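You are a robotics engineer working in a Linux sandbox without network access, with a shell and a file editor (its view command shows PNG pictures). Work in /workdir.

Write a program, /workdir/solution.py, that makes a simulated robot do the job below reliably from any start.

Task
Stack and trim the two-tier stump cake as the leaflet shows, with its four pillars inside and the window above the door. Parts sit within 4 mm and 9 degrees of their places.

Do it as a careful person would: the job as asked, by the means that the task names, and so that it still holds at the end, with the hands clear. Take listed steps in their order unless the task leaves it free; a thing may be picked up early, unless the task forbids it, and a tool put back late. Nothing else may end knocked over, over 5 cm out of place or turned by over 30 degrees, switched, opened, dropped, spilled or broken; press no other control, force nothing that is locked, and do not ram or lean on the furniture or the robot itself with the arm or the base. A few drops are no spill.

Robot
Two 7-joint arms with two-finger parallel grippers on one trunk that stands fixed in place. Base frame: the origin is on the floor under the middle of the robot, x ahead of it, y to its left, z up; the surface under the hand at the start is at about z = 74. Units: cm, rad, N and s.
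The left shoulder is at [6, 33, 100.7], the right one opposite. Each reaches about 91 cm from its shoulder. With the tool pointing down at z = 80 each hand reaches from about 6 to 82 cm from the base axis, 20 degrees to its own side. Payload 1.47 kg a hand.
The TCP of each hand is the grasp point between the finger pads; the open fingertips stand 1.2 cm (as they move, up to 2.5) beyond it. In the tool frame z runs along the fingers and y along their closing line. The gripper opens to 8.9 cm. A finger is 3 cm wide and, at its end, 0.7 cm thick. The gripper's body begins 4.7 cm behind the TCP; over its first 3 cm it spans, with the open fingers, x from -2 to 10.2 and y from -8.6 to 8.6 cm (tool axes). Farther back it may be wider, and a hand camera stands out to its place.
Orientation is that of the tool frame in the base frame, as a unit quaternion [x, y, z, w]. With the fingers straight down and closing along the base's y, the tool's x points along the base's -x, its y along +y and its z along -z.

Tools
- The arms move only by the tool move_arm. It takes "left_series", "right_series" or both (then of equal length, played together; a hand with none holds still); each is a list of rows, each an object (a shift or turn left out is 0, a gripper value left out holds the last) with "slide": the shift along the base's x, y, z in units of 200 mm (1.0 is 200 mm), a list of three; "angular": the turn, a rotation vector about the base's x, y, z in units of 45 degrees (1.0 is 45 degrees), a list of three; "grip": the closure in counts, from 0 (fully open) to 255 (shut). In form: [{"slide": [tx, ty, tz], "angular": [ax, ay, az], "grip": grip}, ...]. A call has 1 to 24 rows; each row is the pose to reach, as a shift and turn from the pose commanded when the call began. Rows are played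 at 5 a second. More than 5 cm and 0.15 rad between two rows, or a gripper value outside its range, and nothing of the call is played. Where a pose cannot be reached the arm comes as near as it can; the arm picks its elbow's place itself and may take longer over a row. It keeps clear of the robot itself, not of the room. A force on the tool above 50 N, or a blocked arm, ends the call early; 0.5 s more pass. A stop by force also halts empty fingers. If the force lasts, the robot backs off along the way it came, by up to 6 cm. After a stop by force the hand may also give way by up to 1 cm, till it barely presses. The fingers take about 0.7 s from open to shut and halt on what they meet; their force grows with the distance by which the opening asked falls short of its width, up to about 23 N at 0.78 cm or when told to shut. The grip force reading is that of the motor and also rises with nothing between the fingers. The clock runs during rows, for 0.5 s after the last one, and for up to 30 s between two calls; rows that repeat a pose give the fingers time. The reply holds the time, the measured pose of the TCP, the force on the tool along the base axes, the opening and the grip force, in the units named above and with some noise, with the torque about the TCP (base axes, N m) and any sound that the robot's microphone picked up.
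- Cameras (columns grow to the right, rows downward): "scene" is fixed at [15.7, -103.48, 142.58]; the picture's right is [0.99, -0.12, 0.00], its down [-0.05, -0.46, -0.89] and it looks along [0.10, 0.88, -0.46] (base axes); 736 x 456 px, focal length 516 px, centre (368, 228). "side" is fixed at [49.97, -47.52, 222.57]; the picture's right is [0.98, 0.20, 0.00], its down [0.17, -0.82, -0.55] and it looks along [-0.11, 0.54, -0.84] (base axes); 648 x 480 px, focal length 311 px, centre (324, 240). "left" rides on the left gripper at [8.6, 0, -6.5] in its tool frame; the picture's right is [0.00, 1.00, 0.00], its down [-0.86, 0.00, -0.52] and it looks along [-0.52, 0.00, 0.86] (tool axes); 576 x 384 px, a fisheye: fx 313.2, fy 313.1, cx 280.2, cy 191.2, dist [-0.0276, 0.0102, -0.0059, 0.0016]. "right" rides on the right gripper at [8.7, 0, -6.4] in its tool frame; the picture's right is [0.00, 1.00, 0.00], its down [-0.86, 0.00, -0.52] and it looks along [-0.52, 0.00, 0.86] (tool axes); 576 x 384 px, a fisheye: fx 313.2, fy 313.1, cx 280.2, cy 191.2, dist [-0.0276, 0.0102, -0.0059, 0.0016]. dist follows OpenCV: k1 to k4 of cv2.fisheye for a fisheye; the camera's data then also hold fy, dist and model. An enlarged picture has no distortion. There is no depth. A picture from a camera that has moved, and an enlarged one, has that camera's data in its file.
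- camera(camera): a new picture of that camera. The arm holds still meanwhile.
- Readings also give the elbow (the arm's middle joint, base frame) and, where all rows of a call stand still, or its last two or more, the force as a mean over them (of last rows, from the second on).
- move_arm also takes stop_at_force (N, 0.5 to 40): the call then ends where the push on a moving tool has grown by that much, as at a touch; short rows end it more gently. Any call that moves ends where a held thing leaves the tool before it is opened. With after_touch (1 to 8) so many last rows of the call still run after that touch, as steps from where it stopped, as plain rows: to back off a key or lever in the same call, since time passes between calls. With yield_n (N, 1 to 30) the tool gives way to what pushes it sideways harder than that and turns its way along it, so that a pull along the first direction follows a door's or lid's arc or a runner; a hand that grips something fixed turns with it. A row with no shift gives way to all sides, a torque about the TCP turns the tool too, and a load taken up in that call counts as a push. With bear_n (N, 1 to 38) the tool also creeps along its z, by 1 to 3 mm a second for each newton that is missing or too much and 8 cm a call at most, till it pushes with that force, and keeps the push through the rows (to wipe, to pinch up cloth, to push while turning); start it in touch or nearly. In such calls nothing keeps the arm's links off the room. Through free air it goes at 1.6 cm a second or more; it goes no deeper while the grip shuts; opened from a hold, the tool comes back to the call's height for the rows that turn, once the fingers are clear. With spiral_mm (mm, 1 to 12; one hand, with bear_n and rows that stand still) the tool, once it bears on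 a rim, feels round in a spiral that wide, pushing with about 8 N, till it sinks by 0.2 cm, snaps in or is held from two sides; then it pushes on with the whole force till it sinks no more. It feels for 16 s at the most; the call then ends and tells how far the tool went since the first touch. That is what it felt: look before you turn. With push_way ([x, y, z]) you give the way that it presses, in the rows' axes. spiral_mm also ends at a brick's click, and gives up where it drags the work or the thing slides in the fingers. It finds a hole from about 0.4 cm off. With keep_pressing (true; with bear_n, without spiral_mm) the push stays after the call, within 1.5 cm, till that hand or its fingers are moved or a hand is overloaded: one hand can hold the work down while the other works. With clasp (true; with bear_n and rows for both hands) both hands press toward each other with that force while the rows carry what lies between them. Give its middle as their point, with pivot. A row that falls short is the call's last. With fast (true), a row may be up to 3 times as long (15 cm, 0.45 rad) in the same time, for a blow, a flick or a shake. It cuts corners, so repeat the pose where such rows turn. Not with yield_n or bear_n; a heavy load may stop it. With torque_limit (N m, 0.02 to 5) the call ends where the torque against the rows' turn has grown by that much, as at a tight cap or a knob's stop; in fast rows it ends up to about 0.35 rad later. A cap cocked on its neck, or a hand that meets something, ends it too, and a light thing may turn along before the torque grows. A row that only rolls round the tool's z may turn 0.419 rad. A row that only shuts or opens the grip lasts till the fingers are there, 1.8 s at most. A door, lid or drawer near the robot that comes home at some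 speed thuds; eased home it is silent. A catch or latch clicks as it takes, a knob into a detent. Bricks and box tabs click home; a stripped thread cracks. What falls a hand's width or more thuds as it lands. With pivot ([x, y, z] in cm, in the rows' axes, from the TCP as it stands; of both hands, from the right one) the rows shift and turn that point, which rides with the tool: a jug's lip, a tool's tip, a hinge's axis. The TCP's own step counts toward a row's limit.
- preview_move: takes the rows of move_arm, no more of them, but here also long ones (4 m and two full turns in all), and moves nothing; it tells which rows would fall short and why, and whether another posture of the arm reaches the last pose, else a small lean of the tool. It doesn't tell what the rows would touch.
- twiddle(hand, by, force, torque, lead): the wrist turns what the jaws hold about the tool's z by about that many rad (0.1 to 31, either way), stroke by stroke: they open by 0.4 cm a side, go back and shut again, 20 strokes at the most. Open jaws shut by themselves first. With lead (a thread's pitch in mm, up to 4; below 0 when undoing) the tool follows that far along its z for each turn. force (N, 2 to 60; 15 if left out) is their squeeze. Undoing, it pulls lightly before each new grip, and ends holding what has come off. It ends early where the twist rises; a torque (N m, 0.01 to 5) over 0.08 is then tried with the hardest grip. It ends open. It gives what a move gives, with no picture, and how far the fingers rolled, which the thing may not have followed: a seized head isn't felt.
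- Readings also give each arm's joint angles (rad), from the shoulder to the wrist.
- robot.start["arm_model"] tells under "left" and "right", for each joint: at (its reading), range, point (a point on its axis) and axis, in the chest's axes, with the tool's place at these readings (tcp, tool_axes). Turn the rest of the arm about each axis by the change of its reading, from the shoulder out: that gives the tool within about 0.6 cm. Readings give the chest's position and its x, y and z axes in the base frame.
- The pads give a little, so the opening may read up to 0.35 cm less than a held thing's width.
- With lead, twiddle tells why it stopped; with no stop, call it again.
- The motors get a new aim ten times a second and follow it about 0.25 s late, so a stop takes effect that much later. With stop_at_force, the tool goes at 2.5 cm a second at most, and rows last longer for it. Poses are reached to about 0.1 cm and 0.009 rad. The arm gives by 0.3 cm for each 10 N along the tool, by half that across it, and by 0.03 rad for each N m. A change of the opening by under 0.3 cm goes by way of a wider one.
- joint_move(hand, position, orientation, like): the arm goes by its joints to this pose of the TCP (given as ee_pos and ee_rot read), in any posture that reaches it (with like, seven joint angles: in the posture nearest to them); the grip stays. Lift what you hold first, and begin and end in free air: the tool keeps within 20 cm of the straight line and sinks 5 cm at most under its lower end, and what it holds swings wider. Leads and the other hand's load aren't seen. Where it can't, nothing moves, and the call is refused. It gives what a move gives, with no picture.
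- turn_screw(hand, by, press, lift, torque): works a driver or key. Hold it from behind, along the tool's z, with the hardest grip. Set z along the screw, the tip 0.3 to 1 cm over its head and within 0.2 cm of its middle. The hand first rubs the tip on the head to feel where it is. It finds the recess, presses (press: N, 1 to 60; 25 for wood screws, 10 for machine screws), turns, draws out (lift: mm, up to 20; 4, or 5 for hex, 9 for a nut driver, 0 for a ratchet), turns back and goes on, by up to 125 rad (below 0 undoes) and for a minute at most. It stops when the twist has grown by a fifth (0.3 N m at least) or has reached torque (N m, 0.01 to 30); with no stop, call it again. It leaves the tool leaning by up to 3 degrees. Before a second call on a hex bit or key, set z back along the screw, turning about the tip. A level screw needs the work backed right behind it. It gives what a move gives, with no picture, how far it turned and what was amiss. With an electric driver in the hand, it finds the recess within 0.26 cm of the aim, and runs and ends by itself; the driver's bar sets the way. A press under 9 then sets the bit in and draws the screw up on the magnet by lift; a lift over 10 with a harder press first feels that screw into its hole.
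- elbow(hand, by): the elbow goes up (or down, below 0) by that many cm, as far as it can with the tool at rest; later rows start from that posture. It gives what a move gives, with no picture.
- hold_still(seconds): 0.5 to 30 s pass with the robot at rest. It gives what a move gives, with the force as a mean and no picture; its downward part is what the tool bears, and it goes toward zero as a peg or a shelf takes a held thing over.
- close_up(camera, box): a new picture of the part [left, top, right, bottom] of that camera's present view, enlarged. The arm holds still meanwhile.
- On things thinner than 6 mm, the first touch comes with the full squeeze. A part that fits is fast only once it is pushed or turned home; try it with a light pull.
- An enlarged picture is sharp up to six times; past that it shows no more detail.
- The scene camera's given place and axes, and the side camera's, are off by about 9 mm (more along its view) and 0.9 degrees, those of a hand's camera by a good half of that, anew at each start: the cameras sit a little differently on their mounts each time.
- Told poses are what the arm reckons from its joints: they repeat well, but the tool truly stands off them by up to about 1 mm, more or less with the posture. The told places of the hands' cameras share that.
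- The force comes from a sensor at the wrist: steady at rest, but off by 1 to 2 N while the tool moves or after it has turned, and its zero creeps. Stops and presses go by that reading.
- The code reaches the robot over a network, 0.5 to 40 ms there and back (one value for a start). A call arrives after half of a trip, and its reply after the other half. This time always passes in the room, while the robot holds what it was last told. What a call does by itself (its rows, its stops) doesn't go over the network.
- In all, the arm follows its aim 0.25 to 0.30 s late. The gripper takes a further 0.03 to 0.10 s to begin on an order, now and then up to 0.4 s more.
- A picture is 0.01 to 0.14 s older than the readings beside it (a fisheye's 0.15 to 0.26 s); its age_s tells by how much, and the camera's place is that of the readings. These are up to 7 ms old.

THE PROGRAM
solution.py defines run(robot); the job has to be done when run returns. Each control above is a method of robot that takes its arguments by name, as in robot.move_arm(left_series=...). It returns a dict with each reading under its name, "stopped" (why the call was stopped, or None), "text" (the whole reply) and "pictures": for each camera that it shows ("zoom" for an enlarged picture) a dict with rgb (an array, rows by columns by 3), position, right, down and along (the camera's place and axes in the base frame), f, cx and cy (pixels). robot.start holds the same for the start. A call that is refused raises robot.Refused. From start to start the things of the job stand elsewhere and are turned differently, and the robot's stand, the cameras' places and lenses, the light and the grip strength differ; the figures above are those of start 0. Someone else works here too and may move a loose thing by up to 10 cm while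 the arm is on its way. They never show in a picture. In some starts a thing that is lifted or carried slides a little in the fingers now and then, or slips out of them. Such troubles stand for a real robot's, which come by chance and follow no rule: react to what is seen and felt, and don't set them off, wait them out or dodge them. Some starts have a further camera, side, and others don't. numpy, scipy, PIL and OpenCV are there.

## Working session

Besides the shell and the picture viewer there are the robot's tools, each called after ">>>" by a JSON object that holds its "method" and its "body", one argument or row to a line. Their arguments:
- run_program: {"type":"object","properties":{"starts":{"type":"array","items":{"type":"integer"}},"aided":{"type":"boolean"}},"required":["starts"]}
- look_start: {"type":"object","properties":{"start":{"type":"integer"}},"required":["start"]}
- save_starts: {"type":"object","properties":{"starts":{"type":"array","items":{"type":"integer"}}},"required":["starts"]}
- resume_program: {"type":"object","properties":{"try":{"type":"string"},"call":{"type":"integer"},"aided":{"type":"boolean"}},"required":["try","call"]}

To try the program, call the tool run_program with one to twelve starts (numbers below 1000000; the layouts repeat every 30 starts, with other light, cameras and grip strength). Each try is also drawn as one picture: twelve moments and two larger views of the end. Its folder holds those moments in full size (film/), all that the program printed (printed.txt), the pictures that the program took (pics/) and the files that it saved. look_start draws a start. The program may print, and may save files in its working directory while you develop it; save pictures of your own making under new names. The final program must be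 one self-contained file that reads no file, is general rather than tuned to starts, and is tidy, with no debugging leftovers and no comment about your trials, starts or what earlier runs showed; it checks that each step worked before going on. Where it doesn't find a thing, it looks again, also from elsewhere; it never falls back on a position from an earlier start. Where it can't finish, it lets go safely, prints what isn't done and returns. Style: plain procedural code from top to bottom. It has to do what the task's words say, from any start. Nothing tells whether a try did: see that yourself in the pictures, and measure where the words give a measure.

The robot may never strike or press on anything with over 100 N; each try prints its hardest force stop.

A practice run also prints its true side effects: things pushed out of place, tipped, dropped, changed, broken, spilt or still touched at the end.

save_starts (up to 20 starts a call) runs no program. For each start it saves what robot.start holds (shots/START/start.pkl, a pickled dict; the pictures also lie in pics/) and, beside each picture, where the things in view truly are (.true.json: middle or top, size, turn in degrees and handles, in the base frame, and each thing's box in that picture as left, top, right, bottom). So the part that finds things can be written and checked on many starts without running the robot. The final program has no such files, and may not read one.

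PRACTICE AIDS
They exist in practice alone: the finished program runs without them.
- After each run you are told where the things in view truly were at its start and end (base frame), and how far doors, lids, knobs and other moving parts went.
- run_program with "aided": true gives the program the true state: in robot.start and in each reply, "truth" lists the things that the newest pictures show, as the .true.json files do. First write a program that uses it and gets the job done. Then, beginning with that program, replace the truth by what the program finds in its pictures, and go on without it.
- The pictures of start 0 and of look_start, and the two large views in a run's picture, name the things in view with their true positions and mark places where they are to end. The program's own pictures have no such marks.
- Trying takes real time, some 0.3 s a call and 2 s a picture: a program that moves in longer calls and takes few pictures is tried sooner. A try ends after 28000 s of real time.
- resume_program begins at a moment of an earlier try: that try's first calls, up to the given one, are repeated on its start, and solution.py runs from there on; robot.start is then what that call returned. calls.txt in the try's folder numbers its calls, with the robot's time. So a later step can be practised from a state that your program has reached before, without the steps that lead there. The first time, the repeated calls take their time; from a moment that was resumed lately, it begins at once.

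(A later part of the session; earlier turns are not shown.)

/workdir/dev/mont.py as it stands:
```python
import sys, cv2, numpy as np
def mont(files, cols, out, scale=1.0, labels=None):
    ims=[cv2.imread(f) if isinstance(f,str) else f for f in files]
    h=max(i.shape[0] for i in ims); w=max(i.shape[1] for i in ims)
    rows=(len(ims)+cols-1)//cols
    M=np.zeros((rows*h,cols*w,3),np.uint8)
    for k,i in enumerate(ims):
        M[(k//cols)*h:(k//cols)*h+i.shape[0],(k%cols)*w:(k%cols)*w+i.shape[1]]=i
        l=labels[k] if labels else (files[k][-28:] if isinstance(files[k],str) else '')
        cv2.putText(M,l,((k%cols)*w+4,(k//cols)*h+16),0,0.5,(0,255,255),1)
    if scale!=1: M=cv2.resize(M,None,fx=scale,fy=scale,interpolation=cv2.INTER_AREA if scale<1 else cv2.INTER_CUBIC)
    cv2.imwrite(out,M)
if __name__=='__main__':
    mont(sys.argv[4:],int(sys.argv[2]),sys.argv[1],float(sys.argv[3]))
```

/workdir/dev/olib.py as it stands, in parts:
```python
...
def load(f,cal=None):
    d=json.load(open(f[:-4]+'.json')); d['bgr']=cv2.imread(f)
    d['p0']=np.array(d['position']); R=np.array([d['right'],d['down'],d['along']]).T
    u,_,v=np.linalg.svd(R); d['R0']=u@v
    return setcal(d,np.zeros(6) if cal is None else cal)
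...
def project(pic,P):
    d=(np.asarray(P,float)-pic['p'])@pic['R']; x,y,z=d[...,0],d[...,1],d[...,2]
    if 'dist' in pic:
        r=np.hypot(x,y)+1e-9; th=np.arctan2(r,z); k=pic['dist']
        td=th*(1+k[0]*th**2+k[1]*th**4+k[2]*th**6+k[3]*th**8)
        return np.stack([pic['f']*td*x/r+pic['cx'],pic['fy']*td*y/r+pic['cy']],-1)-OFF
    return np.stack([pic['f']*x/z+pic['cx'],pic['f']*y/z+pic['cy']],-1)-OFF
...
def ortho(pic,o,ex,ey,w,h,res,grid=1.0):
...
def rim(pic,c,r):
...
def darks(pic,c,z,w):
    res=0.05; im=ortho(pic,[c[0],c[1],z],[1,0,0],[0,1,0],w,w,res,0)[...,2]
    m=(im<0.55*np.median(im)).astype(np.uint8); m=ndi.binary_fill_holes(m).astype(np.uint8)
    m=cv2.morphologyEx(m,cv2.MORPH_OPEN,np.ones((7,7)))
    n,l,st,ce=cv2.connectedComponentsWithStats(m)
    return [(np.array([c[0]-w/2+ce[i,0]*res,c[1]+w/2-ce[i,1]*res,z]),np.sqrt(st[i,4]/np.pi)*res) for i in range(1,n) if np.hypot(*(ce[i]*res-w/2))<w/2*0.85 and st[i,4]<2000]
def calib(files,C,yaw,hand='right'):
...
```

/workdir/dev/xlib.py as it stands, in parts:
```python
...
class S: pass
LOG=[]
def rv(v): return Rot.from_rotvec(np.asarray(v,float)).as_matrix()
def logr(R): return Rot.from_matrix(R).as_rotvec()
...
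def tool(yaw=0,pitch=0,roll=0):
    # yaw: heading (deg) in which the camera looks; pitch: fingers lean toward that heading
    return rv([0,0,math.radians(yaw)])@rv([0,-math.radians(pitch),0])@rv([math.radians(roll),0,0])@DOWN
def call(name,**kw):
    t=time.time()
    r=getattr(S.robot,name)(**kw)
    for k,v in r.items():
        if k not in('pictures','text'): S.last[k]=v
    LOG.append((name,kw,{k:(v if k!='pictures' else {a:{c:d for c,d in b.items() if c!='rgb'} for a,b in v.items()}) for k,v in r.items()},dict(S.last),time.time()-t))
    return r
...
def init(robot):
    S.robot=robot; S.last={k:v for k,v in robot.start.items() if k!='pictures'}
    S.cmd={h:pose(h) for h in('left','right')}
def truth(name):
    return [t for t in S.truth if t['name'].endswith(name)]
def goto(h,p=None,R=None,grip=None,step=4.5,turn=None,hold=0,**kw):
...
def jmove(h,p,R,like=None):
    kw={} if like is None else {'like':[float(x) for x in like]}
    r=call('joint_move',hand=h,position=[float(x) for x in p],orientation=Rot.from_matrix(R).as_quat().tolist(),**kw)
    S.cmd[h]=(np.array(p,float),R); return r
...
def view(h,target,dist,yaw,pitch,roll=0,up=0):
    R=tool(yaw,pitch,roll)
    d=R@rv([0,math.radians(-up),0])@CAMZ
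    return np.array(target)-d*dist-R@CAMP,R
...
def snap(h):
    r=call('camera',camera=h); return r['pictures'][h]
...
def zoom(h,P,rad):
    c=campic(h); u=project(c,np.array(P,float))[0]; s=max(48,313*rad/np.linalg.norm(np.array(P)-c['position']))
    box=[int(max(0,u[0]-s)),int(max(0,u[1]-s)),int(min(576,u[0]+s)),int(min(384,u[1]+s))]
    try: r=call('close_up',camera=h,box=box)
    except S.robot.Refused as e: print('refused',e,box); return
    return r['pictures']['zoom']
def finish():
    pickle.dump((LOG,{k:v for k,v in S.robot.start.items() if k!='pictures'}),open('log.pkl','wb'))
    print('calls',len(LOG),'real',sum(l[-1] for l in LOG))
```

```bash
cd /workdir/dev; python3 - <<'E'
from olib import *
d='../runs/004_start1/pics/'
C=np.array([46.5,-5,84.2])
for n in (4,7,11,14,17):
    a=load(d+f'{n:03d}_right.png'); b=load(d+f'{n+1:03d}_zoom.png')
    out=[]
    for c,r in darks(b,C,84.2,21):
        c,r=rim(b,c,r)
        if min(abs(r-1.09),abs(r-.45))<.08:
            c2,r2=rim(a,c,r); out.append(project(a,c2)-project(a,c))
    print(n,a['p']-b['p'],np.array(out).T)
E
cat ../runs/004_start1/pics/004_right.json; cat ../shots/[1-5]/pics/000_left.json
```

```text
4 [0. 0. 0.] [[-0.264 -0.196 -0.267 -0.401 -0.3   -0.153]
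 [-0.414 -0.354 -0.16  -0.298 -0.204 -0.295]]
7 [0. 0. 0.] [[-0.273 -0.11  -0.091 -0.287 -0.263 -0.33 ]
 [-0.413 -0.542 -0.435 -0.359 -0.494 -0.266]]
11 [0.   0.01 0.03] [[ 1.003  0.683  0.775  0.428  0.318  0.177 -0.022]
 [-1.852 -0.955 -0.559 -2.003 -1.11  -0.768 -1.673]]
14 [0.   0.01 0.02] [[-0.556 -0.269  0.04  -0.177 -0.088 -0.707 -0.537]
 [-0.719 -0.425 -0.714 -0.375 -0.466 -0.406 -0.294]]
17 [0.   0.01 0.  ] [[-0.72  -0.646 -0.408 -0.413 -0.958 -0.067 -0.084]
 [-0.318 -0.321 -0.657 -0.27   0.966 -0.316 -0.208]]
{"position": [41.49, -4.91, 109.77], "right": [0.0003, 1.0, 0.003], "down": [0.9941, -0.0006, 0.1082], "along": [0.1082, 0.0029, -0.9941], "f": 313.2, "cx": 280.2, "cy": 191.2, "fy": 313.1, "dist": [-0.0276, 0.0102, -0.0059, 0.0016], "model": "fisheye", "age_s": 0.245}{"position": [26.0, 18.23, 117.2], "right": [0.0012, 1.0, 0.0018], "down": [0.8565, -0.002, 0.5161], "along": [0.5161, 0.0009, -0.8565], "f": 313.2, "cx": 280.2, "cy": 191.2, "fy": 313.1, "dist": [-0.0276, 0.0102, -0.0059, 0.0016], "model": "fisheye", "age_s": 0.222}{"position": [20.01, 66.05, 113.45], "right": [-0.0003, 1.0, -0.0014], "down": [0.857, 0.001, 0.5153], "along": [0.5153, -0.0009, -0.857], "f": 313.2, "cx": 280.2, "cy": 191.2, "fy": 313.1, "dist": [-0.0276, 0.0102, -0.0059, 0.0016], "model": "fisheye", "age_s": 0.249}{"position": [35.26, 68.03, 106.09], "right": [-0.0004, 1.0, 0.0002], "down": [0.8559, 0.0003, 0.5172], "along": [0.5172, 0.0004, -0.8559], "f": 313.2, "cx": 280.2, "cy": 191.2, "fy": 313.1, "dist": [-0.0276, 0.0102, -0.0059, 0.0016], "model": "fisheye", "age_s": 0.163}{"position": [28.86, 27.11, 118.43], "right": [-0.0019, 1.0, 0.0014], "down": [0.8553, 0.0009, 0.5182], "along": [0.5182, 0.0022, -0.8553], "f": 313.2, "cx": 280.2, "cy": 191.2, "fy": 313.1, "dist": [-0.0276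, 0.0102, -0.0059, 0.0016], "model": "fisheye", "age_s": 0.253}{"position": [34.27, 40.17, 113.94], "right": [0.0002, 1.0, -0.0004], "down": [0.8556, 0.0, 0.5176], "along": [0.5176, -0.0005, -0.8556], "f": 313.2, "cx": 280.2, "cy": 191.2, "fy": 313.1, "dist": [-0.0276, 0.0102, -0.0059, 0.0016], "model": "fisheye", "age_s": 0.166}
```

```bash
cd /workdir; cat > dev/kin.py <<'E'
def fk(h,q):
    m=S.robot.start['arm_model'][h]
    R=np.eye(3); t=np.array(S.robot.start['chest position'],float); pts=[]; axs=[]
    for a,p,d in zip(np.array(m['axis']),np.array(m['point']),np.array(q)-m['at']):
        a=a/np.linalg.norm(a); pts.append(R@p+t); axs.append(R@a)
        Q=rv(a*d); t=t+R@(p-Q@p); R=R@Q
    return R@m['tcp']+t,R@np.array(m['tool_axes']).T,np.array(pts),np.array(axs)
def ik(h,p,R,q,ref=None):
    m=S.robot.start['arm_model'][h]; lim=np.array(m['range']); q=np.array(q,float)
    for i in range(80):
        pp,RR,pts,axs=fk(h,q); e=np.r_[(p-pp)/30,logr(R@RR.T)]
        J=np.vstack([np.cross(axs,pp-pts).T/30,axs.T]); Ji=J.T@np.linalg.inv(J@J.T+1e-3*np.eye(6))
        dq=Ji@e
        if ref is not None and i<60: dq+=(np.eye(7)-Ji@J)@((ref-q)*np.array([.1,.3,.3,0,.3,0,0]))
        dq*=min(1,0.4/max(abs(dq).max(),1e-9)); q=np.clip(q+dq,lim[:,0]+.1,lim[:,1]-.1)
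    return q,np.linalg.norm(e)
def jgo(h,p,R):
    best=None
    for q7 in(-2.4,0,2.4):
        s=np.array([math.atan2(p[1]-(33 if h=='left' else -33),p[0]-6)*(-1 if h=='left' else 1),0,0,1.8,0,1.3,q7])
        q,e=ik(h,np.array(p,float),R,s,s)
        c=e*100+np.abs(q-s)[:6].sum()+.05*abs(q[6]-S.last[h+'_joint angles'][6])
        if best is None or c<best[0]: best=(c,q,e)
    try: r=jmove(h,p,R,best[1])
    except S.robot.Refused as e: print('REF',e,best); return
    print(h,np.round(p,1),np.round(best[1],2),round(best[2],4),S.last[h+'_joint angles'],r['stopped'],S.last['time_s'])
    call('hold_still',seconds=0.5)
    return r
E
cat > dev/x2.py <<'E'
def run(robot):
    init(robot); S.truth=robot.start['truth']
    try:
        C=np.array(truth('large stump tier')[0]['centre']); top=C+[0,0,5.1]
        jgo('left',[35,50,108],tool(0))
        for h,sg in(('right',1),('left',-1)):
            for yaw,pitch,dist,up,roll in [(0,-25,26,5,0),(0,15,24,5,0),(90,10,24,5,0),(90,-30,24,5,0),(-80,-10,26,5,0),(-150,-15,26,5,0),(0,-15,20,10,30),(0,-15,20,10,-30),(45,-20,40,0,0)]:
                p,R=view(h,top,dist,yaw*sg,pitch,roll,up)
                if jgo(h,p,R): zoom(h,top,11); print(' pic',len(LOG))
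            snap(h)
            if h=='right':
                jgo('right',[35,-45,108],tool(0))
        for nm,k in(('door',0),('toadstool',1)):
            F=np.array(truth(nm)[k]['centre']); y0=truth(nm)[k]['yaw']; print(nm,F,y0)
            for yaw,pitch,dist,up in [(0,-25,20,5),(0,20,20,15),(-70,20,20,15),(70,20,20,15),(-150,10,22,15),(140,10,22,15)]:
                p,R=view('left',F,dist,yaw,pitch,0,up); p[2]=max(p[2],87 if abs(yaw)>100 else 80)
                goto('left',S.cmd['left'][0]+[0,0,12])
                if jgo('left',p+[0,0,12],R):
                    goto('left',p,hold=2); zoom('left',F,4.5); print(' pic',len(LOG))
        goto('left',S.cmd['left'][0]+[0,0,12])
        F=np.mean([t['centre'] for t in truth('candle')],0)+[2,0,0]
        for yaw,pitch,dist,up in [(0,-25,26,5),(0,20,26,15),(-50,10,26,15)]:
            p,R=view('left',F,dist,yaw,pitch,0,up)
            if jgo('left',p,R): zoom('left',F,12); zoom('left',F,5); print(' pic',len(LOG))
    finally: finish()
E
cat dev/xlib.py dev/kin.py dev/x2.py > solution.py
```

```text
(no output)
```

>>> {"method": "run_program", "body": {
  "starts": [1],
  "aided": true
}}

```text
start 1: the program ran to its end; ended at 187 s after 129 calls; force stops 0; side effects: none; picture: runs/005_start1/film.png
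truly, at the start (base frame, cm): large stump tier middle [46.5, -5.0, 79.1], turned -92.0 degrees; cake pillar middle [59.3, 31.3, 79.1], turned -88.0 degrees; cake pillar middle [59.5, 26.1, 79.1], turned -88.0 degrees; cake pillar middle [59.6, 20.9, 79.1], turned -88.0 degrees; cake pillar middle [59.7, 15.7, 79.1], turned -88.0 degrees; small stump tier middle [50.9, -36.1, 80.6], turned -88.0 degrees; beeswax candle middle [53.9, 26.3, 78.2], turned -88.0 degrees; beeswax candle middle [54.0, 22.3, 78.2], turned -88.0 degrees; beeswax candle middle [54.1, 18.3, 78.2], turned -88.0 degrees; marzipan toadstool middle [30.6, 14.4, 75.0], turned -157.0 degrees; marzipan toadstool middle [45.9, 37.7, 75.0], turned 122.0 degrees; marzipan shelf fungus middle [35.5, -32.6, 75.5], turned 176.0 degrees; marzipan shelf fungus middle [27.9, -41.0, 74.7], turned -78.0 degrees; marzipan shelf fungus middle [38.4, -51.8, 74.7], turned -147.0 degrees; marzipan fairy door middle [40.7, 29.1, 76.6], turned -159.0 degrees; marble door board middle [38.2, 20.0, 74.4], turned -90.0 degrees
truly, at the end (base frame, cm): large stump tier middle [46.5, -5.0, 79.1], turned -92.0 degrees; cake pillar middle [59.3, 31.3, 79.1], turned -88.0 degrees; cake pillar middle [59.5, 26.1, 79.1], turned -88.0 degrees; cake pillar middle [59.6, 20.9, 79.1], turned -88.0 degrees; cake pillar middle [59.7, 15.7, 79.1], turned -88.0 degrees; small stump tier middle [50.9, -36.1, 80.6], turned -88.0 degrees; beeswax candle middle [53.9, 26.3, 78.2], turned -88.0 degrees; beeswax candle middle [54.0, 22.3, 78.2], turned -88.0 degrees; beeswax candle middle [54.1, 18.3, 78.2], turned -88.0 degrees; marzipan toadstool middle [30.6, 14.4, 75.0], turned -157.0 degrees; marzipan toadstool middle [45.9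, 37.7, 75.0], turned 122.0 degrees; marzipan shelf fungus middle [35.5, -32.6, 75.5], turned 176.0 degrees; marzipan shelf fungus middle [27.9, -41.0, 74.7], turned -78.0 degrees; marzipan shelf fungus middle [38.4, -51.8, 74.7], turned -147.0 degrees; marzipan fairy door middle [40.7, 29.1, 76.6], turned -159.0 degrees; pillar block middle [56.7, 23.4, 75.4], turned -88.0 degrees
0.374, 0.15, 0.143, 2.066, 0.679, 0.993, -2.957] None 85.9
 pic 53
REF it found no way there; nothing moved (np.float64(18.12518672172045), array([ 0.77635215,  0.87955614, -0.20461125,  0.2       ,  0.14765034,
        2.40862119,  2.95433   ]), np.float64(0.1386543344123717))
door [40.7 29.1 76.6] -159.0
left [42.  29.1 98.7] [ 0.1  -0.01 -0.01  1.97  0.04  1.62 -2.95] 0.1101 [0.141, -0.005, -0.054, 1.965, 0.033, 1.62, -3.058] None 90.6
 pic 59
left [32.7 29.1 93.6] [ 0.16 -1.07  0.03  3.01 -0.04  0.86 -2.94] 0.0 [0.19, -1.072, -0.002, 3.012, -0.089, 0.859, -2.909] None 97.3
 pic 64
left [38.  36.6 93.6] [-0.16 -0.5  -0.15  2.63  0.33  1.01  1.45] 0.0 [-0.194, -0.503, -0.127, 2.634, 0.346, 1.016, 1.431] None 106.7
 pic 69
left [38.  21.6 93.6] [ 0.41 -0.37  0.13  2.51 -0.34  1.08 -1.22] 0.0 [0.412, -0.368, 0.127, 2.513, -0.337, 1.079, -1.222] None 114.3
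 pic 74
left [48.2 33.4 99. ] [-0.04 -0.05 -0.01  2.01  0.08  1.34  0.45] 0.0 [-0.009, -0.045, -0.044, 2.002, 0.08, 1.346, 0.445] None 120.9
 pic 79
left [47.3 23.6 99. ] [ 0.25 -0.04  0.01  2.   -0.07  1.35 -0.41] 0.0 [0.159, -0.042, 0.105, 1.998, -0.072, 1.342, -0.415] None 126.6
 pic 84
toadstool [45.9 37.7 75. ] 122.0
left [47.2 37.7 97.1] [ 0.05  0.18 -0.15  1.79 -0.02  1.61  2.95] 0.0841 [0.058, 0.18, -0.161, 1.785, -0.016, 1.616, 3.04] None 135.2
 pic 89
left [37.9 37.7 92. ] [-0.14 -0.73 -0.04  2.91  0.05  0.62  2.93] 0.0 [-0.168, -0.724, -0.003, 2.909, 0.093, 0.62, 2.908] None 141.1
 pic 94
left [43.2 45.2 92. ] [-0.39 -0.17 -0.1   2.38  0.39  1.01  1.21] 0.0 [-0.365, -0.171, -0.12, 2.384, 0.386, 1.009, 1.216] None 147.6
 pic 99
left [43.2 30.2 92. ] [ 0.11 -0.3   0.14  2.52 -0.39  0.91 -1.44] 0.0 [0.145, -0.295, 0.103, 2.517, -0.408, 0.918, -1.426] None 155.2
 pic 104
left [53.4 42.  99. ] [-0.21  0.16  0.    1.75  0.05  1.4   0.3 ] 0.0 [-0.14, 0.164, -0.08, 1.749, 0.063, 1.395, 0.29] None 161.9
 pic 109
left [52.5 32.2 99. ] [ 0.06  0.08  0.01  1.86 -0.11  1.35 -0.6 ] 0.0 [-0.087, 0.082, 0.162, 1.857, -0.117, 1.344, -0.592] None 167.7
 pic 114
left [56.1 22.3 94.2] [ 0.13  0.54  0.05  1.35  0.05  1.68 -2.95] 0.0056 [0.108, 0.539, 0.093, 1.353, 0.033, 1.677, -2.95] None 175.1
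 pic 119
left [42.6 22.3 85.6] [ 0.16 -0.28  0.14  2.81 -0.23  0.28 -2.62] 0.0 [0.187, -0.274, 0.11, 2.806, -0.246, 0.283, -2.621] None 178.7
 pic 123
left [48.3 31.5 87.8] [ 0.02 -0.09 -0.03  2.45  0.21  0.68  2.1 ] 0.0 [-0.093, -0.093, 0.079, 2.452, 0.23, 0.682, 2.08] None 185.9
 pic 127
calls 127 real 136.82556915283203
```

```bash
cd /workdir; cat runs/005*/printed.txt | cut -c1-220; ls runs/005*/pics/*.png | xargs -n1 basename | tr '\n' ' '
```

```text
left [ 35  50 108] [-0.53 -0.48 -0.    2.17 -0.    1.45  2.61] 0.0 [-0.546, -0.483, 0.014, 2.173, 0.005, 1.45, 2.606] None 6.5
right [ 46.6  -5.  100.2] [ 0.48  0.39  0.03  1.41  0.2   1.72 -2.65] 0.0 [0.469, 0.396, 0.038, 1.405, 0.192, 1.726, -2.642] None 9.2
 pic 5
right [37.8 -5.  95.3] [ 0.72 -0.26  0.08  2.41 -0.23  0.82 -2.2 ] 0.0 [0.71, -0.265, 0.086, 2.417, -0.23, 0.808, -2.206] None 12.3
 pic 8
right [ 46.5 -12.7  96. ] [ 0.43 -0.09 -0.03  2.19  0.19  0.99  1.87] 0.0 [0.309, -0.093, 0.084, 2.187, 0.204, 0.991, 1.855] None 18.8
 pic 11
right [46.5 -3.3 98.2] [ 0.85  0.41 -0.05  1.48 -0.34  1.64  2.41] 0.0 [0.84, 0.403, -0.042, 1.482, -0.34, 1.644, 2.407] None 21.5
 pic 14
right [45.8 -1.  99.7] [ 0.62  0.06 -0.01  1.91  0.18  1.11 -1.21] 0.0 [0.485, 0.058, 0.129, 1.913, 0.171, 1.101, -1.204] None 27.4
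 pic 17
right [ 48.8  -3.7 100. ] [ 0.61 -0.04  0.    2.07 -0.03  0.85  0.1 ] 0.0 [0.48, -0.042, 0.127, 2.073, -0.024, 0.846, 0.096] None 30.8
 pic 20
right [44.1 -9.3 92.6] [ 0.31  0.03 -0.01  2.2   0.66  1.1  -2.95] 0.1771 [1.981, -0.62, -1.539, 2.234, -0.052, 0.918, -2.597] None 35.8
 pic 23
right [44.1 -0.7 92.6] [ 0.83  0.61 -0.04  1.31 -0.17  1.77 -2.41] 0.0 [0.805, 0.614, -0.003, 1.307, -0.19, 1.77, -2.398] None 39.4
 pic 26
right [ 45.2  -6.3 114.4] [ 0.65  0.43 -0.03  0.93 -0.05  2.13  2.95] 0.0028 [0.661, 0.421, -0.051, 0.934, -0.045, 2.128, 2.95] None 47.3
 pic 29
right [ 35 -45 108] [-0.39 -0.56  0.    2.23  0.    1.47  2.75] 0.0 [-0.412, -0.56, 0.012, 2.229, 0.009, 1.471, 2.738] None 50.8
left [ 46.6  -5.  100.2] [ 0.59  0.63  0.07  1.05  0.23  1.81 -2.47] 0.0 [0.564, 0.635, 0.119, 1.051, 0.201, 1.801, -2.459] None 58.3
 pic 35
left [37.8 -5.  95.3] [ 0.93 -0.    0.02  2.14 -0.28  0.87 -2.03] 0.0 [0.829, -0.002, 0.126, 2.136, -0.283, 0.873, -2.021] None 61.4
 pic 38
left [46.5  2.7 96. ] [ 0.59  0.06 -0.    2.02  0.18  0.97  2.06] 0.0 [0.62, 0.059, -0.033, 2.025, 0.182, 0.967, 2.059] None 67.9
 pic 41
left [46.5 -6.7 98.2] [ 0.97  0.77 -0.1   0.91 -0.27  1.88  2.43] 0.0 [0.976, 0.761, -0.113, 0.916, -0.255, 1.866, 2.428] None 71.1
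 pic 44
left [45.8 -9.  99.7] [ 0.74  0.27  0.02  1.64  0.15  1.14 -1.04] 0.0 [0.705, 0.276, 0.063, 1.635, 0.14, 1.14, -1.035] None 76.9
 pic 47
left [ 48.8  -6.3 100. ] [ 0.77  0.17 -0.01  1.82 -0.08  0.9   0.28] 0.0 [0.829, 0.175, -0.072, 1.81, -0.061, 0.908, 0.272] None 80.3
 pic 50
REF it found no way there; nothing moved (np.float64(6.729543514448866), array([ 0.92963287,  1.19096795, -0.14115788,  0.30643719, -0.04504127,
        2.20007114, -2.39074965]), np.float64(0.027339241880213656))
left [44.1 -0.7 92.6] [ 0.46  0.15  0.05  2.07  0.7   1.   -2.95] 0.0175 [0.374, 0.15, 0.143, 2.066, 0.679, 0.993, -2.957] None 85.9
 pic 53
REF it found no way there; nothing moved (np.float64(18.12518672172045), array([ 0.77635215,  0.87955614, -0.20461125,  0.2       ,  0.14765034,
        2.40862119,  2.95433   ]), np.float64(0.1386543344123717))
door [40.7 29.1 76.6] -159.0
left [42.  29.1 98.7] [ 0.1  -0.01 -0.01  1.97  0.04  1.62 -2.95] 0.1101 [0.141, -0.005, -0.054, 1.965, 0.033, 1.62, -3.058] None 90.6
 pic 59
left [32.7 29.1 93.6] [ 0.16 -1.07  0.03  3.01 -0.04  0.86 -2.94] 0.0 [0.19, -1.072, -0.002, 3.012, -0.089, 0.859, -2.909] None 97.3
 pic 64
left [38.  36.6 93.6] [-0.16 -0.5  -0.15  2.63  0.33  1.01  1.45] 0.0 [-0.194, -0.503, -0.127, 2.634, 0.346, 1.016, 1.431] None 106.7
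 pic 69
left [38.  21.6 93.6] [ 0.41 -0.37  0.13  2.51 -0.34  1.08 -1.22] 0.0 [0.412, -0.368, 0.127, 2.513, -0.337, 1.079, -1.222] None 114.3
 pic 74
left [48.2 33.4 99. ] [-0.04 -0.05 -0.01  2.01  0.08  1.34  0.45] 0.0 [-0.009, -0.045, -0.044, 2.002, 0.08, 1.346, 0.445] None 120.9
 pic 79
left [47.3 23.6 99. ] [ 0.25 -0.04  0.01  2.   -0.07  1.35 -0.41] 0.0 [0.159, -0.042, 0.105, 1.998, -0.072, 1.342, -0.415] None 126.6
 pic 84
toadstool [45.9 37.7 75. ] 122.0
left [47.2 37.7 97.1] [ 0.05  0.18 -0.15  1.79 -0.02  1.61  2.95] 0.0841 [0.058, 0.18, -0.161, 1.785, -0.016, 1.616, 3.04] None 135.2
 pic 89
left [37.9 37.7 92. ] [-0.14 -0.73 -0.04  2.91  0.05  0.62  2.93] 0.0 [-0.168, -0.724, -0.003, 2.909, 0.093, 0.62, 2.908] None 141.1
 pic 94
left [43.2 45.2 92. ] [-0.39 -0.17 -0.1   2.38  0.39  1.01  1.21] 0.0 [-0.365, -0.171, -0.12, 2.384, 0.386, 1.009, 1.216] None 147.6
 pic 99
left [43.2 30.2 92. ] [ 0.11 -0.3   0.14  2.52 -0.39  0.91 -1.44] 0.0 [0.145, -0.295, 0.103, 2.517, -0.408, 0.918, -1.426] None 155.2
 pic 104
left [53.4 42.  99. ] [-0.21  0.16  0.    1.75  0.05  1.4   0.3 ] 0.0 [-0.14, 0.164, -0.08, 1.749, 0.063, 1.395, 0.29] None 161.9
 pic 109
left [52.5 32.2 99. ] [ 0.06  0.08  0.01  1.86 -0.11  1.35 -0.6 ] 0.0 [-0.087, 0.082, 0.162, 1.857, -0.117, 1.344, -0.592] None 167.7
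 pic 114
left [56.1 22.3 94.2] [ 0.13  0.54  0.05  1.35  0.05  1.68 -2.95] 0.0056 [0.108, 0.539, 0.093, 1.353, 0.033, 1.677, -2.95] None 175.1
 pic 119
left [42.6 22.3 85.6] [ 0.16 -0.28  0.14  2.81 -0.23  0.28 -2.62] 0.0 [0.187, -0.274, 0.11, 2.806, -0.246, 0.283, -2.621] None 178.7
 pic 123
left [48.3 31.5 87.8] [ 0.02 -0.09 -0.03  2.45  0.21  0.68  2.1 ] 0.0 [-0.093, -0.093, 0.079, 2.452, 0.23, 0.682, 2.08] None 185.9
 pic 127
calls 127 real 136.82556915283203
000_left.png 000_right.png 000_scene.png 000_side.png 006_zoom.png 010_zoom.png 014_zoom.png 017_zoom.png 021_zoom.png 024_zoom.png 028_zoom.png 031_zoom.png 035_zoom.png 036_right.png 042_zoom.png 045_zoom.png 049_zoom.png 052_zoom.png 056_zoom.png 059_zoom.png 064_zoom.png 066_left.png 072_zoom.png 078_zoom.png 084_zoom.png 090_zoom.png 096_zoom.png 102_zoom.png 108_zoom.png 114_zoom.png 119_zoom.png 125_zoom.png 131_zoom.png 136_zoom.png 141_zoom.png 142_zoom.png 145_zoom.png 146_zoom.png 150_zoom.png 151_zoom.png 
```

```bash
cd /workdir/dev; python3 - <<'E'
from olib import *
d='../runs/005_start1/pics/'
C=np.array([46.5,-5,84.2])
x=calib([d+f'{n:03d}_zoom.png' for n in (6,10,14,17,21,24,28,31,35)],C,-92); np.save('cal1r.npy',x)
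x=calib([d+f'{n:03d}_zoom.png' for n in (42,45,49,52,56,59,64)],C,-92); np.save('cal1l.npy',x)
mont([cv2.rotate(cv2.imread(d+f'{n:03d}_zoom.png'),cv2.ROTATE_180) for n in (72,78,84,90,96,102,108,114,119,125,131,136,141,145,146,151)],4,'/tmp/m1.png',0.75,[str(n) for n in (72,78,84,90,96,102,108,114,119,125,131,136,141,145,146,151)])
E
```

```text
cal [-0.288  0.453  0.471] [ 0.402 -0.092 -0.497] z 84.22395771635001 rms 0.28950134155627966 54
sd [0.015 0.012 0.037 0.    0.    0.002 0.006 0.007 0.006]
[[-2.261 -0.059]
 [ 1.945 -0.046]
 [-2.275  4.15 ]
 [ 1.93   4.162]
 [-5.348 -5.48 ]
 [ 4.869 -5.649]]
[np.float64(1.09), np.float64(1.087), np.float64(1.088), np.float64(1.089), np.float64(0.461), np.float64(0.458)]
cal [ 0.394 -0.171  0.227] [ 0.417 -0.725  0.27 ] z 84.14408479829044 rms 0.27213493210745165 42
sd [0.03  0.026 0.067 0.001 0.001 0.003 0.008 0.008 0.008]
[[-2.167 -0.173]
 [ 2.04  -0.193]
 [-2.145  4.032]
 [ 2.06   4.009]
 [-5.302 -5.566]
 [ 4.915 -5.817]]
[np.float64(1.085), np.float64(1.085), np.float64(1.083), np.float64(1.082), np.float64(0.458), np.float64(0.455)]
```

View /tmp/m1.png

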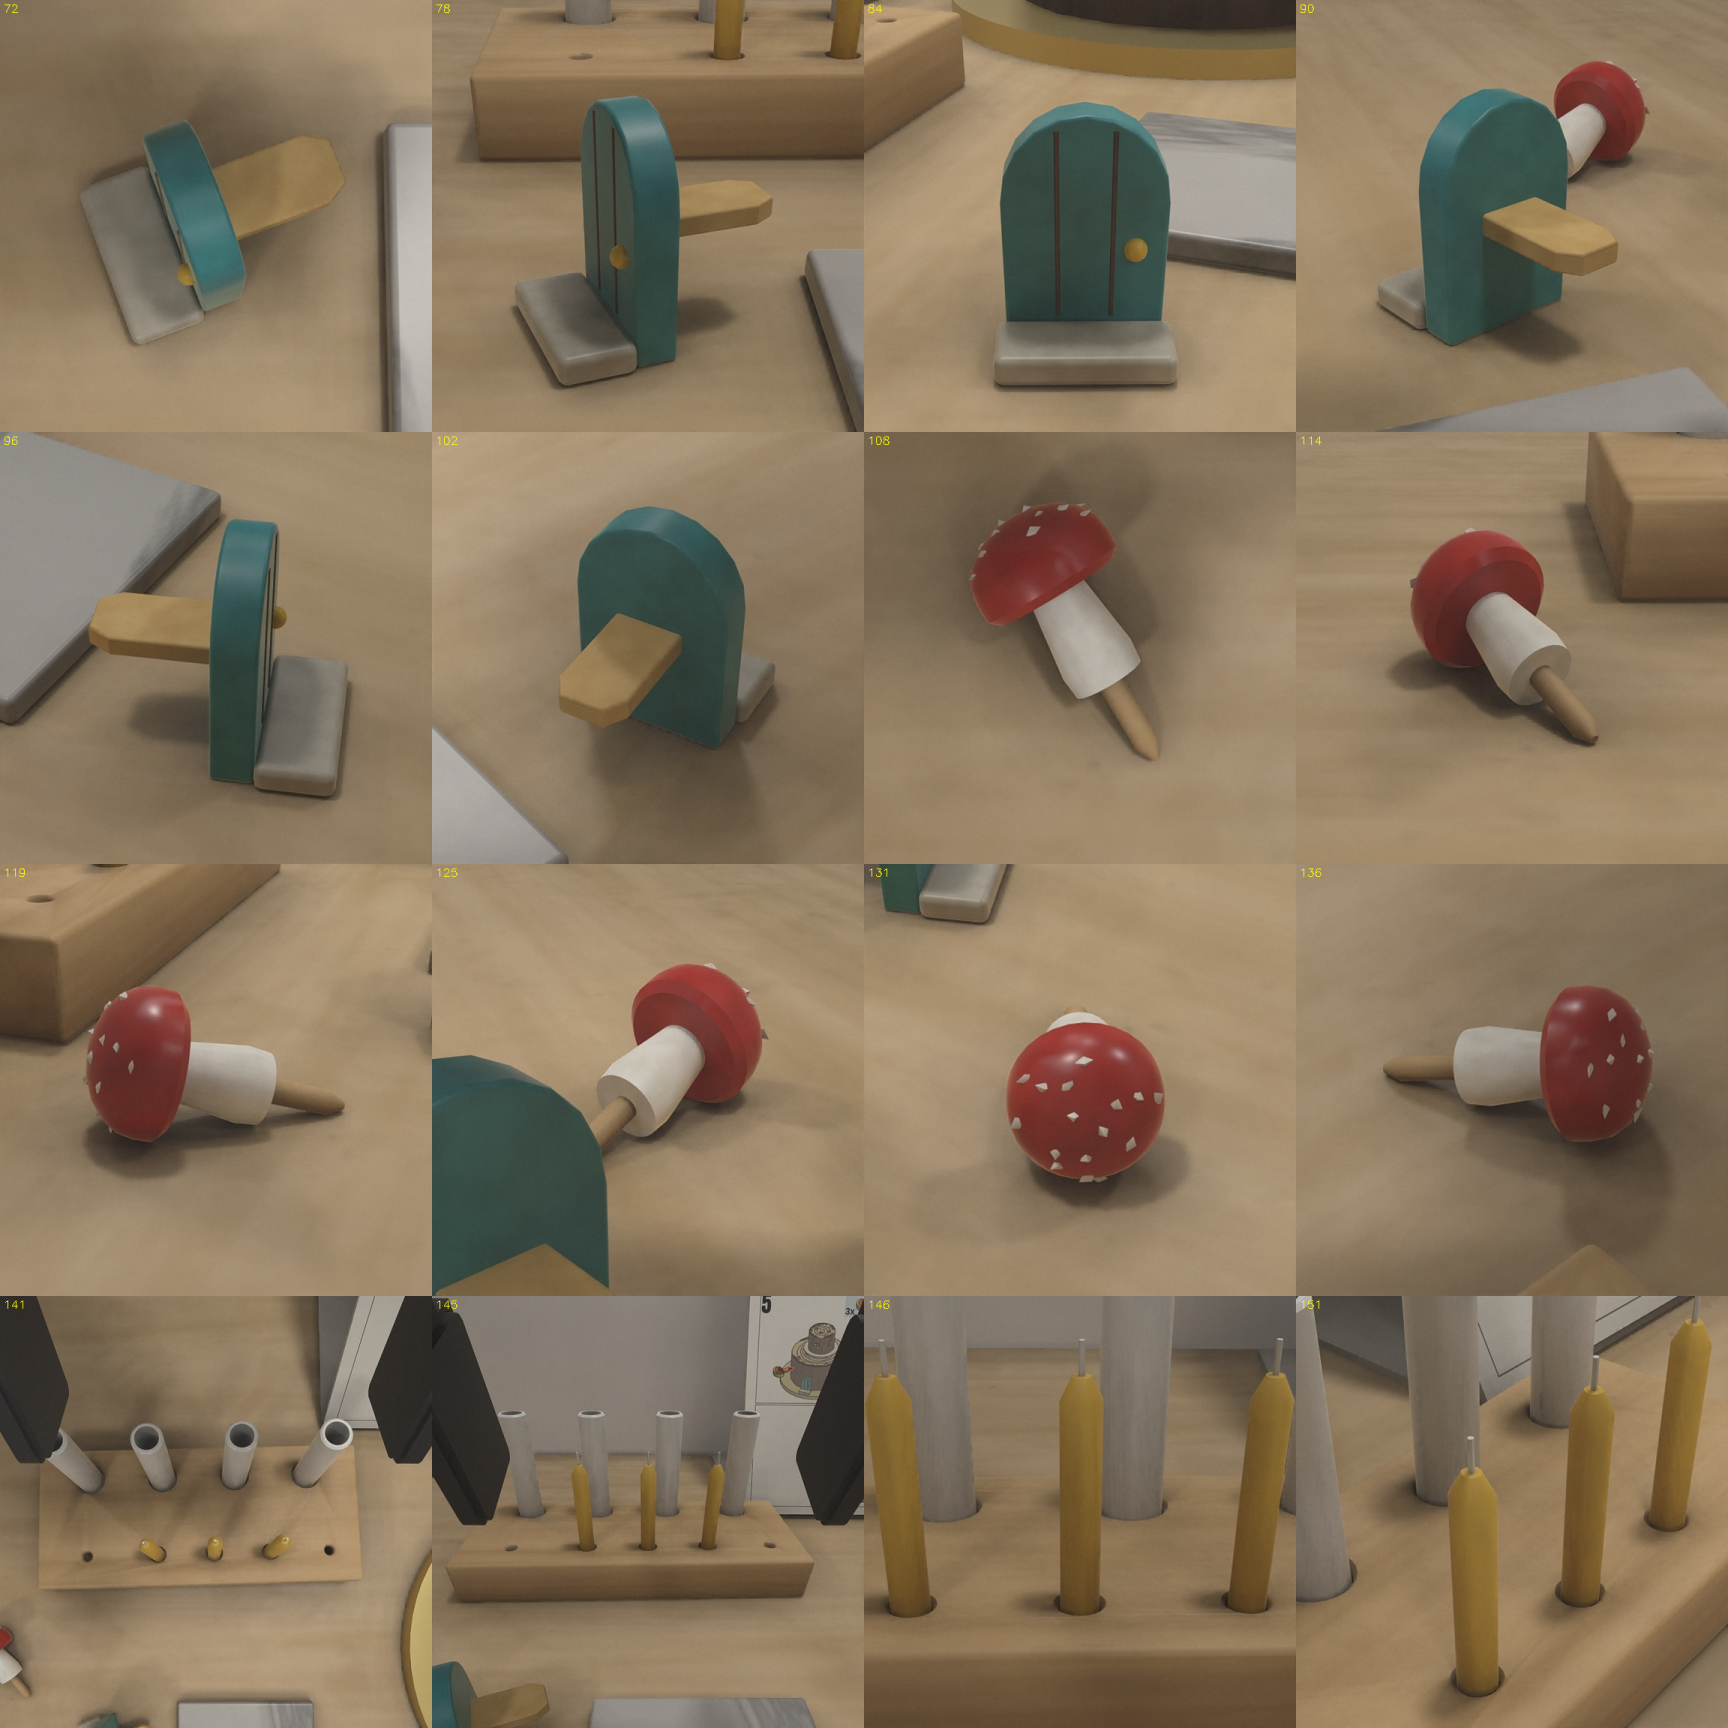

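```bash
cd /workdir/dev; python3 - <<'E'
from olib import *
d='../runs/005_start1/pics/'; d4='../runs/004_start1/pics/'
cl=np.load('cal1l.npy')[:6]; cr=np.load('cal1r.npy')[:6]
L=lambda n:load(d+f'{n:03d}_zoom.png',cl); R=lambda n:load(d4+f'{n:03d}_zoom.png',cr)
def ax(y): y=math.radians(y); return np.array([math.cos(y),math.sin(y),0]),np.array([-math.sin(y),math.cos(y),0]),np.array([0,0,1.])
ex,ey,ez=ax(-159); D=np.array([40.7,29.1,76.6])
ims=[ortho(L(72),D+0.3*ez,ex,ey,8,8,.016),ortho(L(84),D-1.0*ey,ex,ez,8,8,.016),ortho(L(96),D+1.8*ex,ey,ez,8,8,.016)]
ex,ey,ez=ax(-78); F=np.array([27.9,-41,74.7])
ims+=[ortho(R(41),F+.5*ez,ex,ey,8,8,.016),ortho(R(44),F+.5*ez,ex,ey,8,8,.016)]
ex,ey,ez=ax(122); T=np.array([45.9,37.7,75.0]); a=-ey*math.sin(math.radians(73))+ez*math.cos(math.radians(73))
ims+=[ortho(L(108),T,ex,a,8,8,.016)]
ex,ey,ez=ax(-88); T=np.array([50.9,-36.1,84.25])
ims+=[ortho(R(33),T,ex,ey,13,13,.026),ortho(R(36),T-4.6*ey-4*ez,ex,ez,13,13,.026)]
ims+=[ortho(L(141),[56.7,23.4,76.8],ex,ey,24,24,.048)]
mont(ims,3,'/tmp/m1.png',1,['']*9)
for c,r in darks(R(33),T,84.25,8):
    c,r=rim(R(33),c,r); print((c-T)@ex,(c-T)@ey,r)
E
```

```text
-2.5784343186407783 0.6359205607103235 0.624170724826104
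-0.16923829076377156 -1.1548086107601327 0.6244386595477184
2.2271722373331753 0.6561135583120019 0.6247834336067472
```

View /tmp/m1.png

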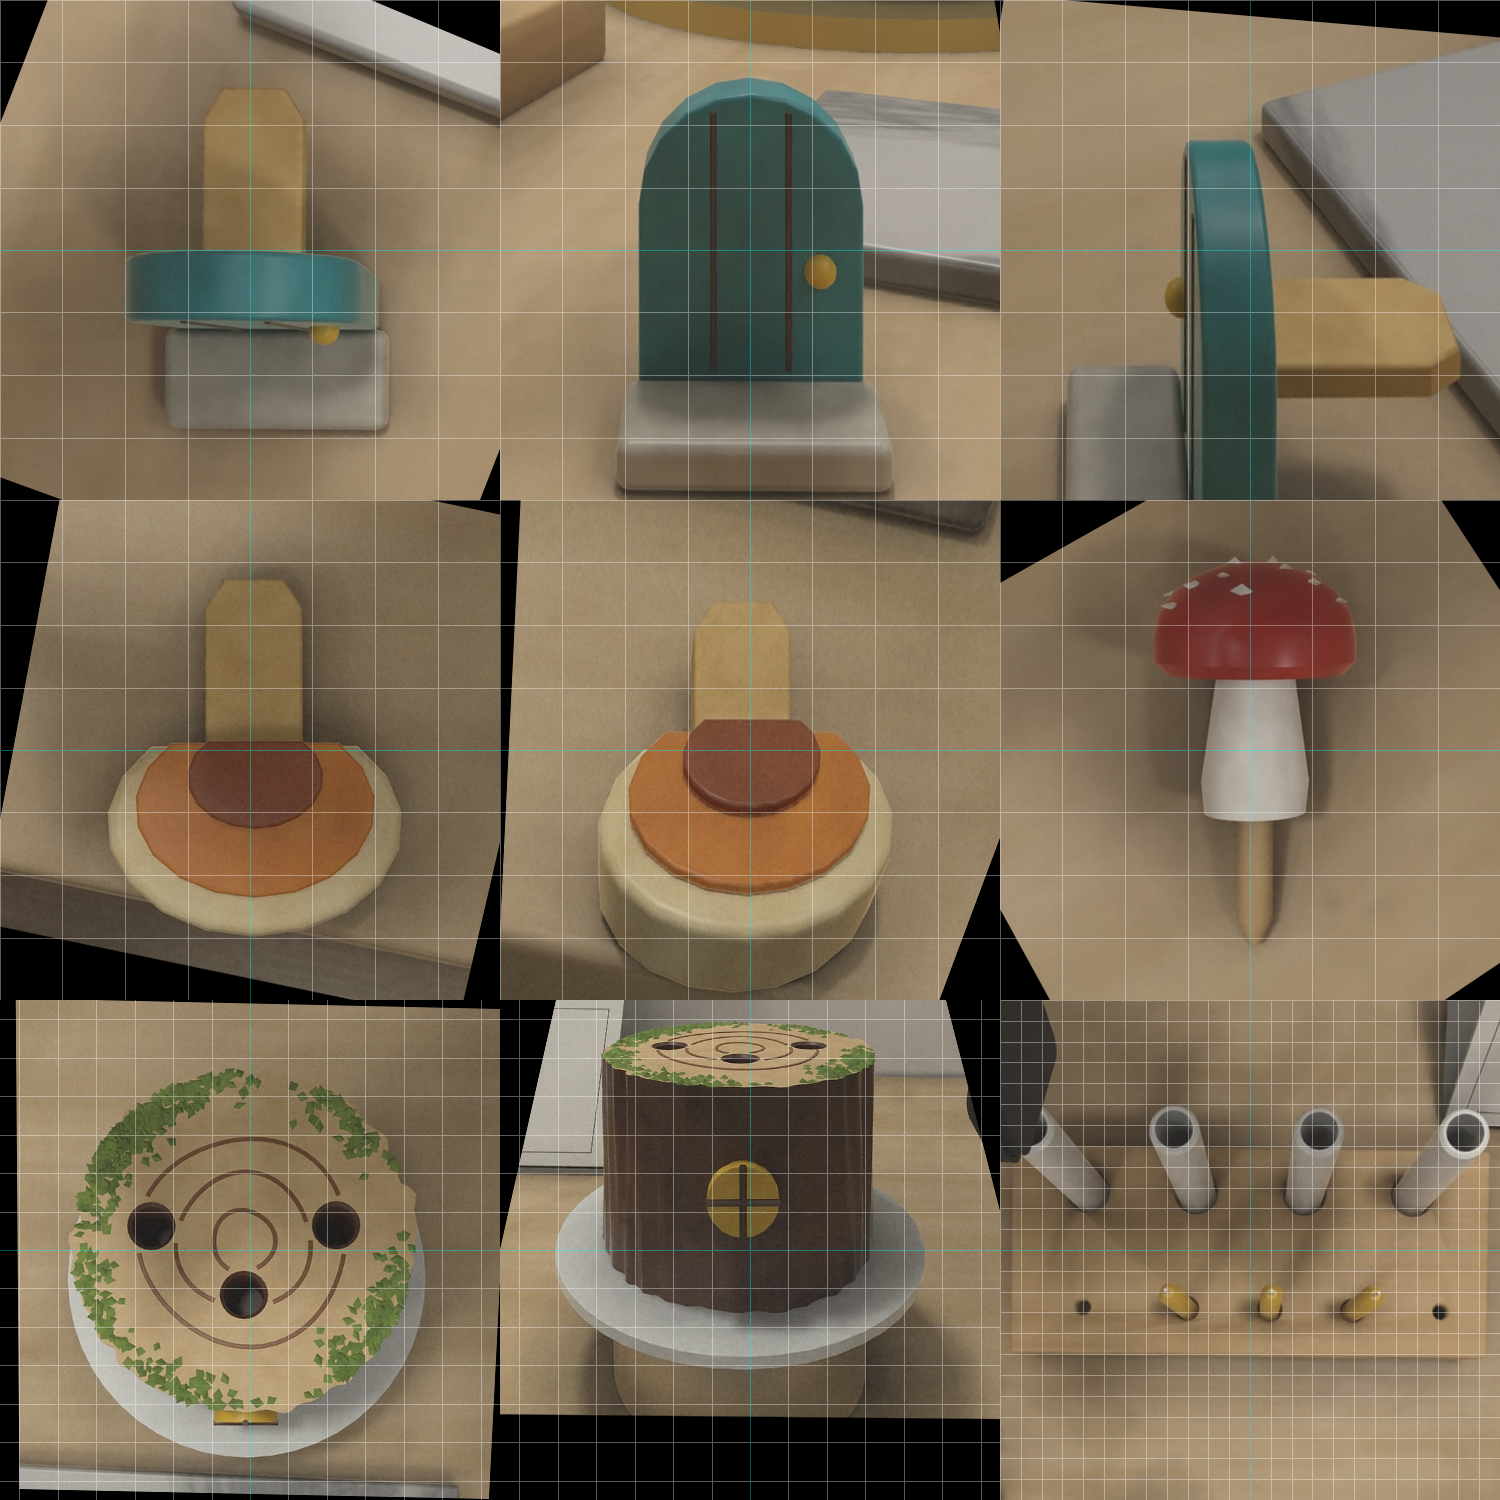

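```bash
cd /workdir; cat > dev/x3.py <<'E'
def rep(tag,h):
    print(tag,S.last[h+'_ee_pos'],'F',S.last[h+'_wrist_force'],'T',S.last[h+'_ft_torque'],'o',S.last[h+'_opening'],S.last[h+'_grip_force'],S.last['stopped'],[l for l in LAST().split('\n') if not l.startswith(('left_','right_','chest','time','left joints','right joints'))])
def LAST(): return S.text
_call=call
def call(name,**kw):
    r=_call(name,**kw); S.text=r['text']
    if 'truth' in r: S.truth=r['truth']
    return r
def cnt(w): return int(np.clip(255*(1-w/8.88),0,255))
def run(robot):
    init(robot); S.truth=robot.start['truth']
    try:
        C=np.array(truth('large stump tier')[0]['centre']); top=C+[0,0,5.1]; Rz=rv([0,0,math.radians(-92)])
        P=[np.array(t['centre']) for t in truth('pillar')]; T=np.array(truth('small stump tier')[0]['centre'])
        jgo('left',[35,50,108],tool(0))
        for a,z,pit in [(2,77.5,20),(2,77.5,-5),(50,80,20),(50,80,-5),(72,78,20),(72,78,-5),(-46,80,20),(-46,80,-5)]:
            t=C+Rz@[10*math.sin(math.radians(a)),-10*math.cos(math.radians(a)),z-79.1]
            p,R=view('right',t,20,a-2,pit,0,15)
            if pit==20:
                goto('right',S.cmd['right'][0]*[1,1,0]+[0,0,98]); jgo('right',[p[0],p[1],98],R)
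            goto('right',p,R,hold=3); zoom('right',t,3); rep('slot','right')
        goto('right',S.cmd['right'][0]*[1,1,0]+[0,0,100])
        jgo('right',[42,-12,106],tool(-90))
        g=np.array([42,-12,114.])
        p,R=view('left',g,42,-90,59,0,5); jgo('left',p,R)
        zoom('left',g,15)
        for c in (60,120,180,220,255):
            goto('right',grip=c,hold=4); rep('grip %d'%c,'right')
            if c in(120,255): zoom('right',S.cmd['right'][0],7)
        goto('right',grip=0,hold=4)
        jgo('right',[42,-12,106],tool(-180)); zoom('left',g,15)
        goto('right',grip=170,hold=4); zoom('left',g,15)
        goto('right',grip=0,hold=4)
        jgo('right',[35,-45,108],tool(-30))
        for i,(hx,hy) in enumerate([(2.1,4.2),(-2.1,4.2),(2.1,0),(-2.1,0)]):
            h='left'; p=P[i]
            jgo(h,[p[0],p[1],98],tool(-88))
            goto(h,[p[0],p[1],83.6+0.3],grip=cnt(4.5),hold=2); rep('down',h)
            if i==0: snap(h)
            goto(h,grip=255,hold=4); rep('shut',h)
            goto(h,[p[0],p[1],98]); rep('up',h)
            if i==0: snap(h)
            q=top+Rz@[hx,hy,0]+[[0,0,0],[0.12,0,0],[0,-.12,0],[0,0,0]][i]
            goto(h,[q[0],q[1],95],hold=2); rep('over',h); zoom(h,q,5)
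            goto(h,[q[0],q[1],87],stop_at_force=8); rep('in',h)
            goto(h,grip=cnt(3.2),hold=4); rep('open',h); snap(h); print([t for t in truth('pillar') if np.linalg.norm(np.array(t['centre'])-q)<8])
            goto(h,[q[0],q[1],91]); goto(h,grip=255,hold=3)
            if i<3:
                for z in (87.6,87.2,86.9,86.7,86.5,86.3):
                    r=goto(h,[q[0],q[1],z],stop_at_force=10,hold=2); rep('push',h)
                    if r['stopped']: break
            goto(h,[q[0],q[1],98],grip=0); snap(h); print([t for t in truth('pillar') if np.linalg.norm(np.array(t['centre'])-q)<8],truth('large stump tier'))
        jgo('left',[35,50,108],tool(0))
        h='right'; R=tool(-40); u=R[:,0]
        jgo(h,T*[1,1,0]+u*5+[0,0,98],R)
        goto(h,T*[1,1,0]+u*4.5+[0,0,81.8],stop_at_force=5); rep('beside',h); snap(h)
        for d in (3.3,3.0,2.8,2.6,2.4,2.2,2.0,1.5):
            r=goto(h,T*[1,1,0]+u*d+[0,0,81.8],stop_at_force=2,hold=2); rep('in %s'%d,h); snap(h); tt=truth('small stump tier')[0]; print(tt)
            if r['stopped'] or np.linalg.norm(np.array(tt['centre'])-T)>0.25: break
        goto(h,grip=255,hold=4); rep('shut',h); snap(h); print(truth('small stump tier'))
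        goto(h,S.cmd[h][0]+[0,0,1],hold=3); rep('lift',h); snap(h); print(truth('small stump tier'))
        goto(h,S.cmd[h][0]+[0,0,2],hold=20); rep('lift',h); snap(h); print(truth('small stump tier'))
    finally: finish()
E
cat dev/xlib.py dev/kin.py dev/x3.py > solution.py
```

```text
(no output)
```

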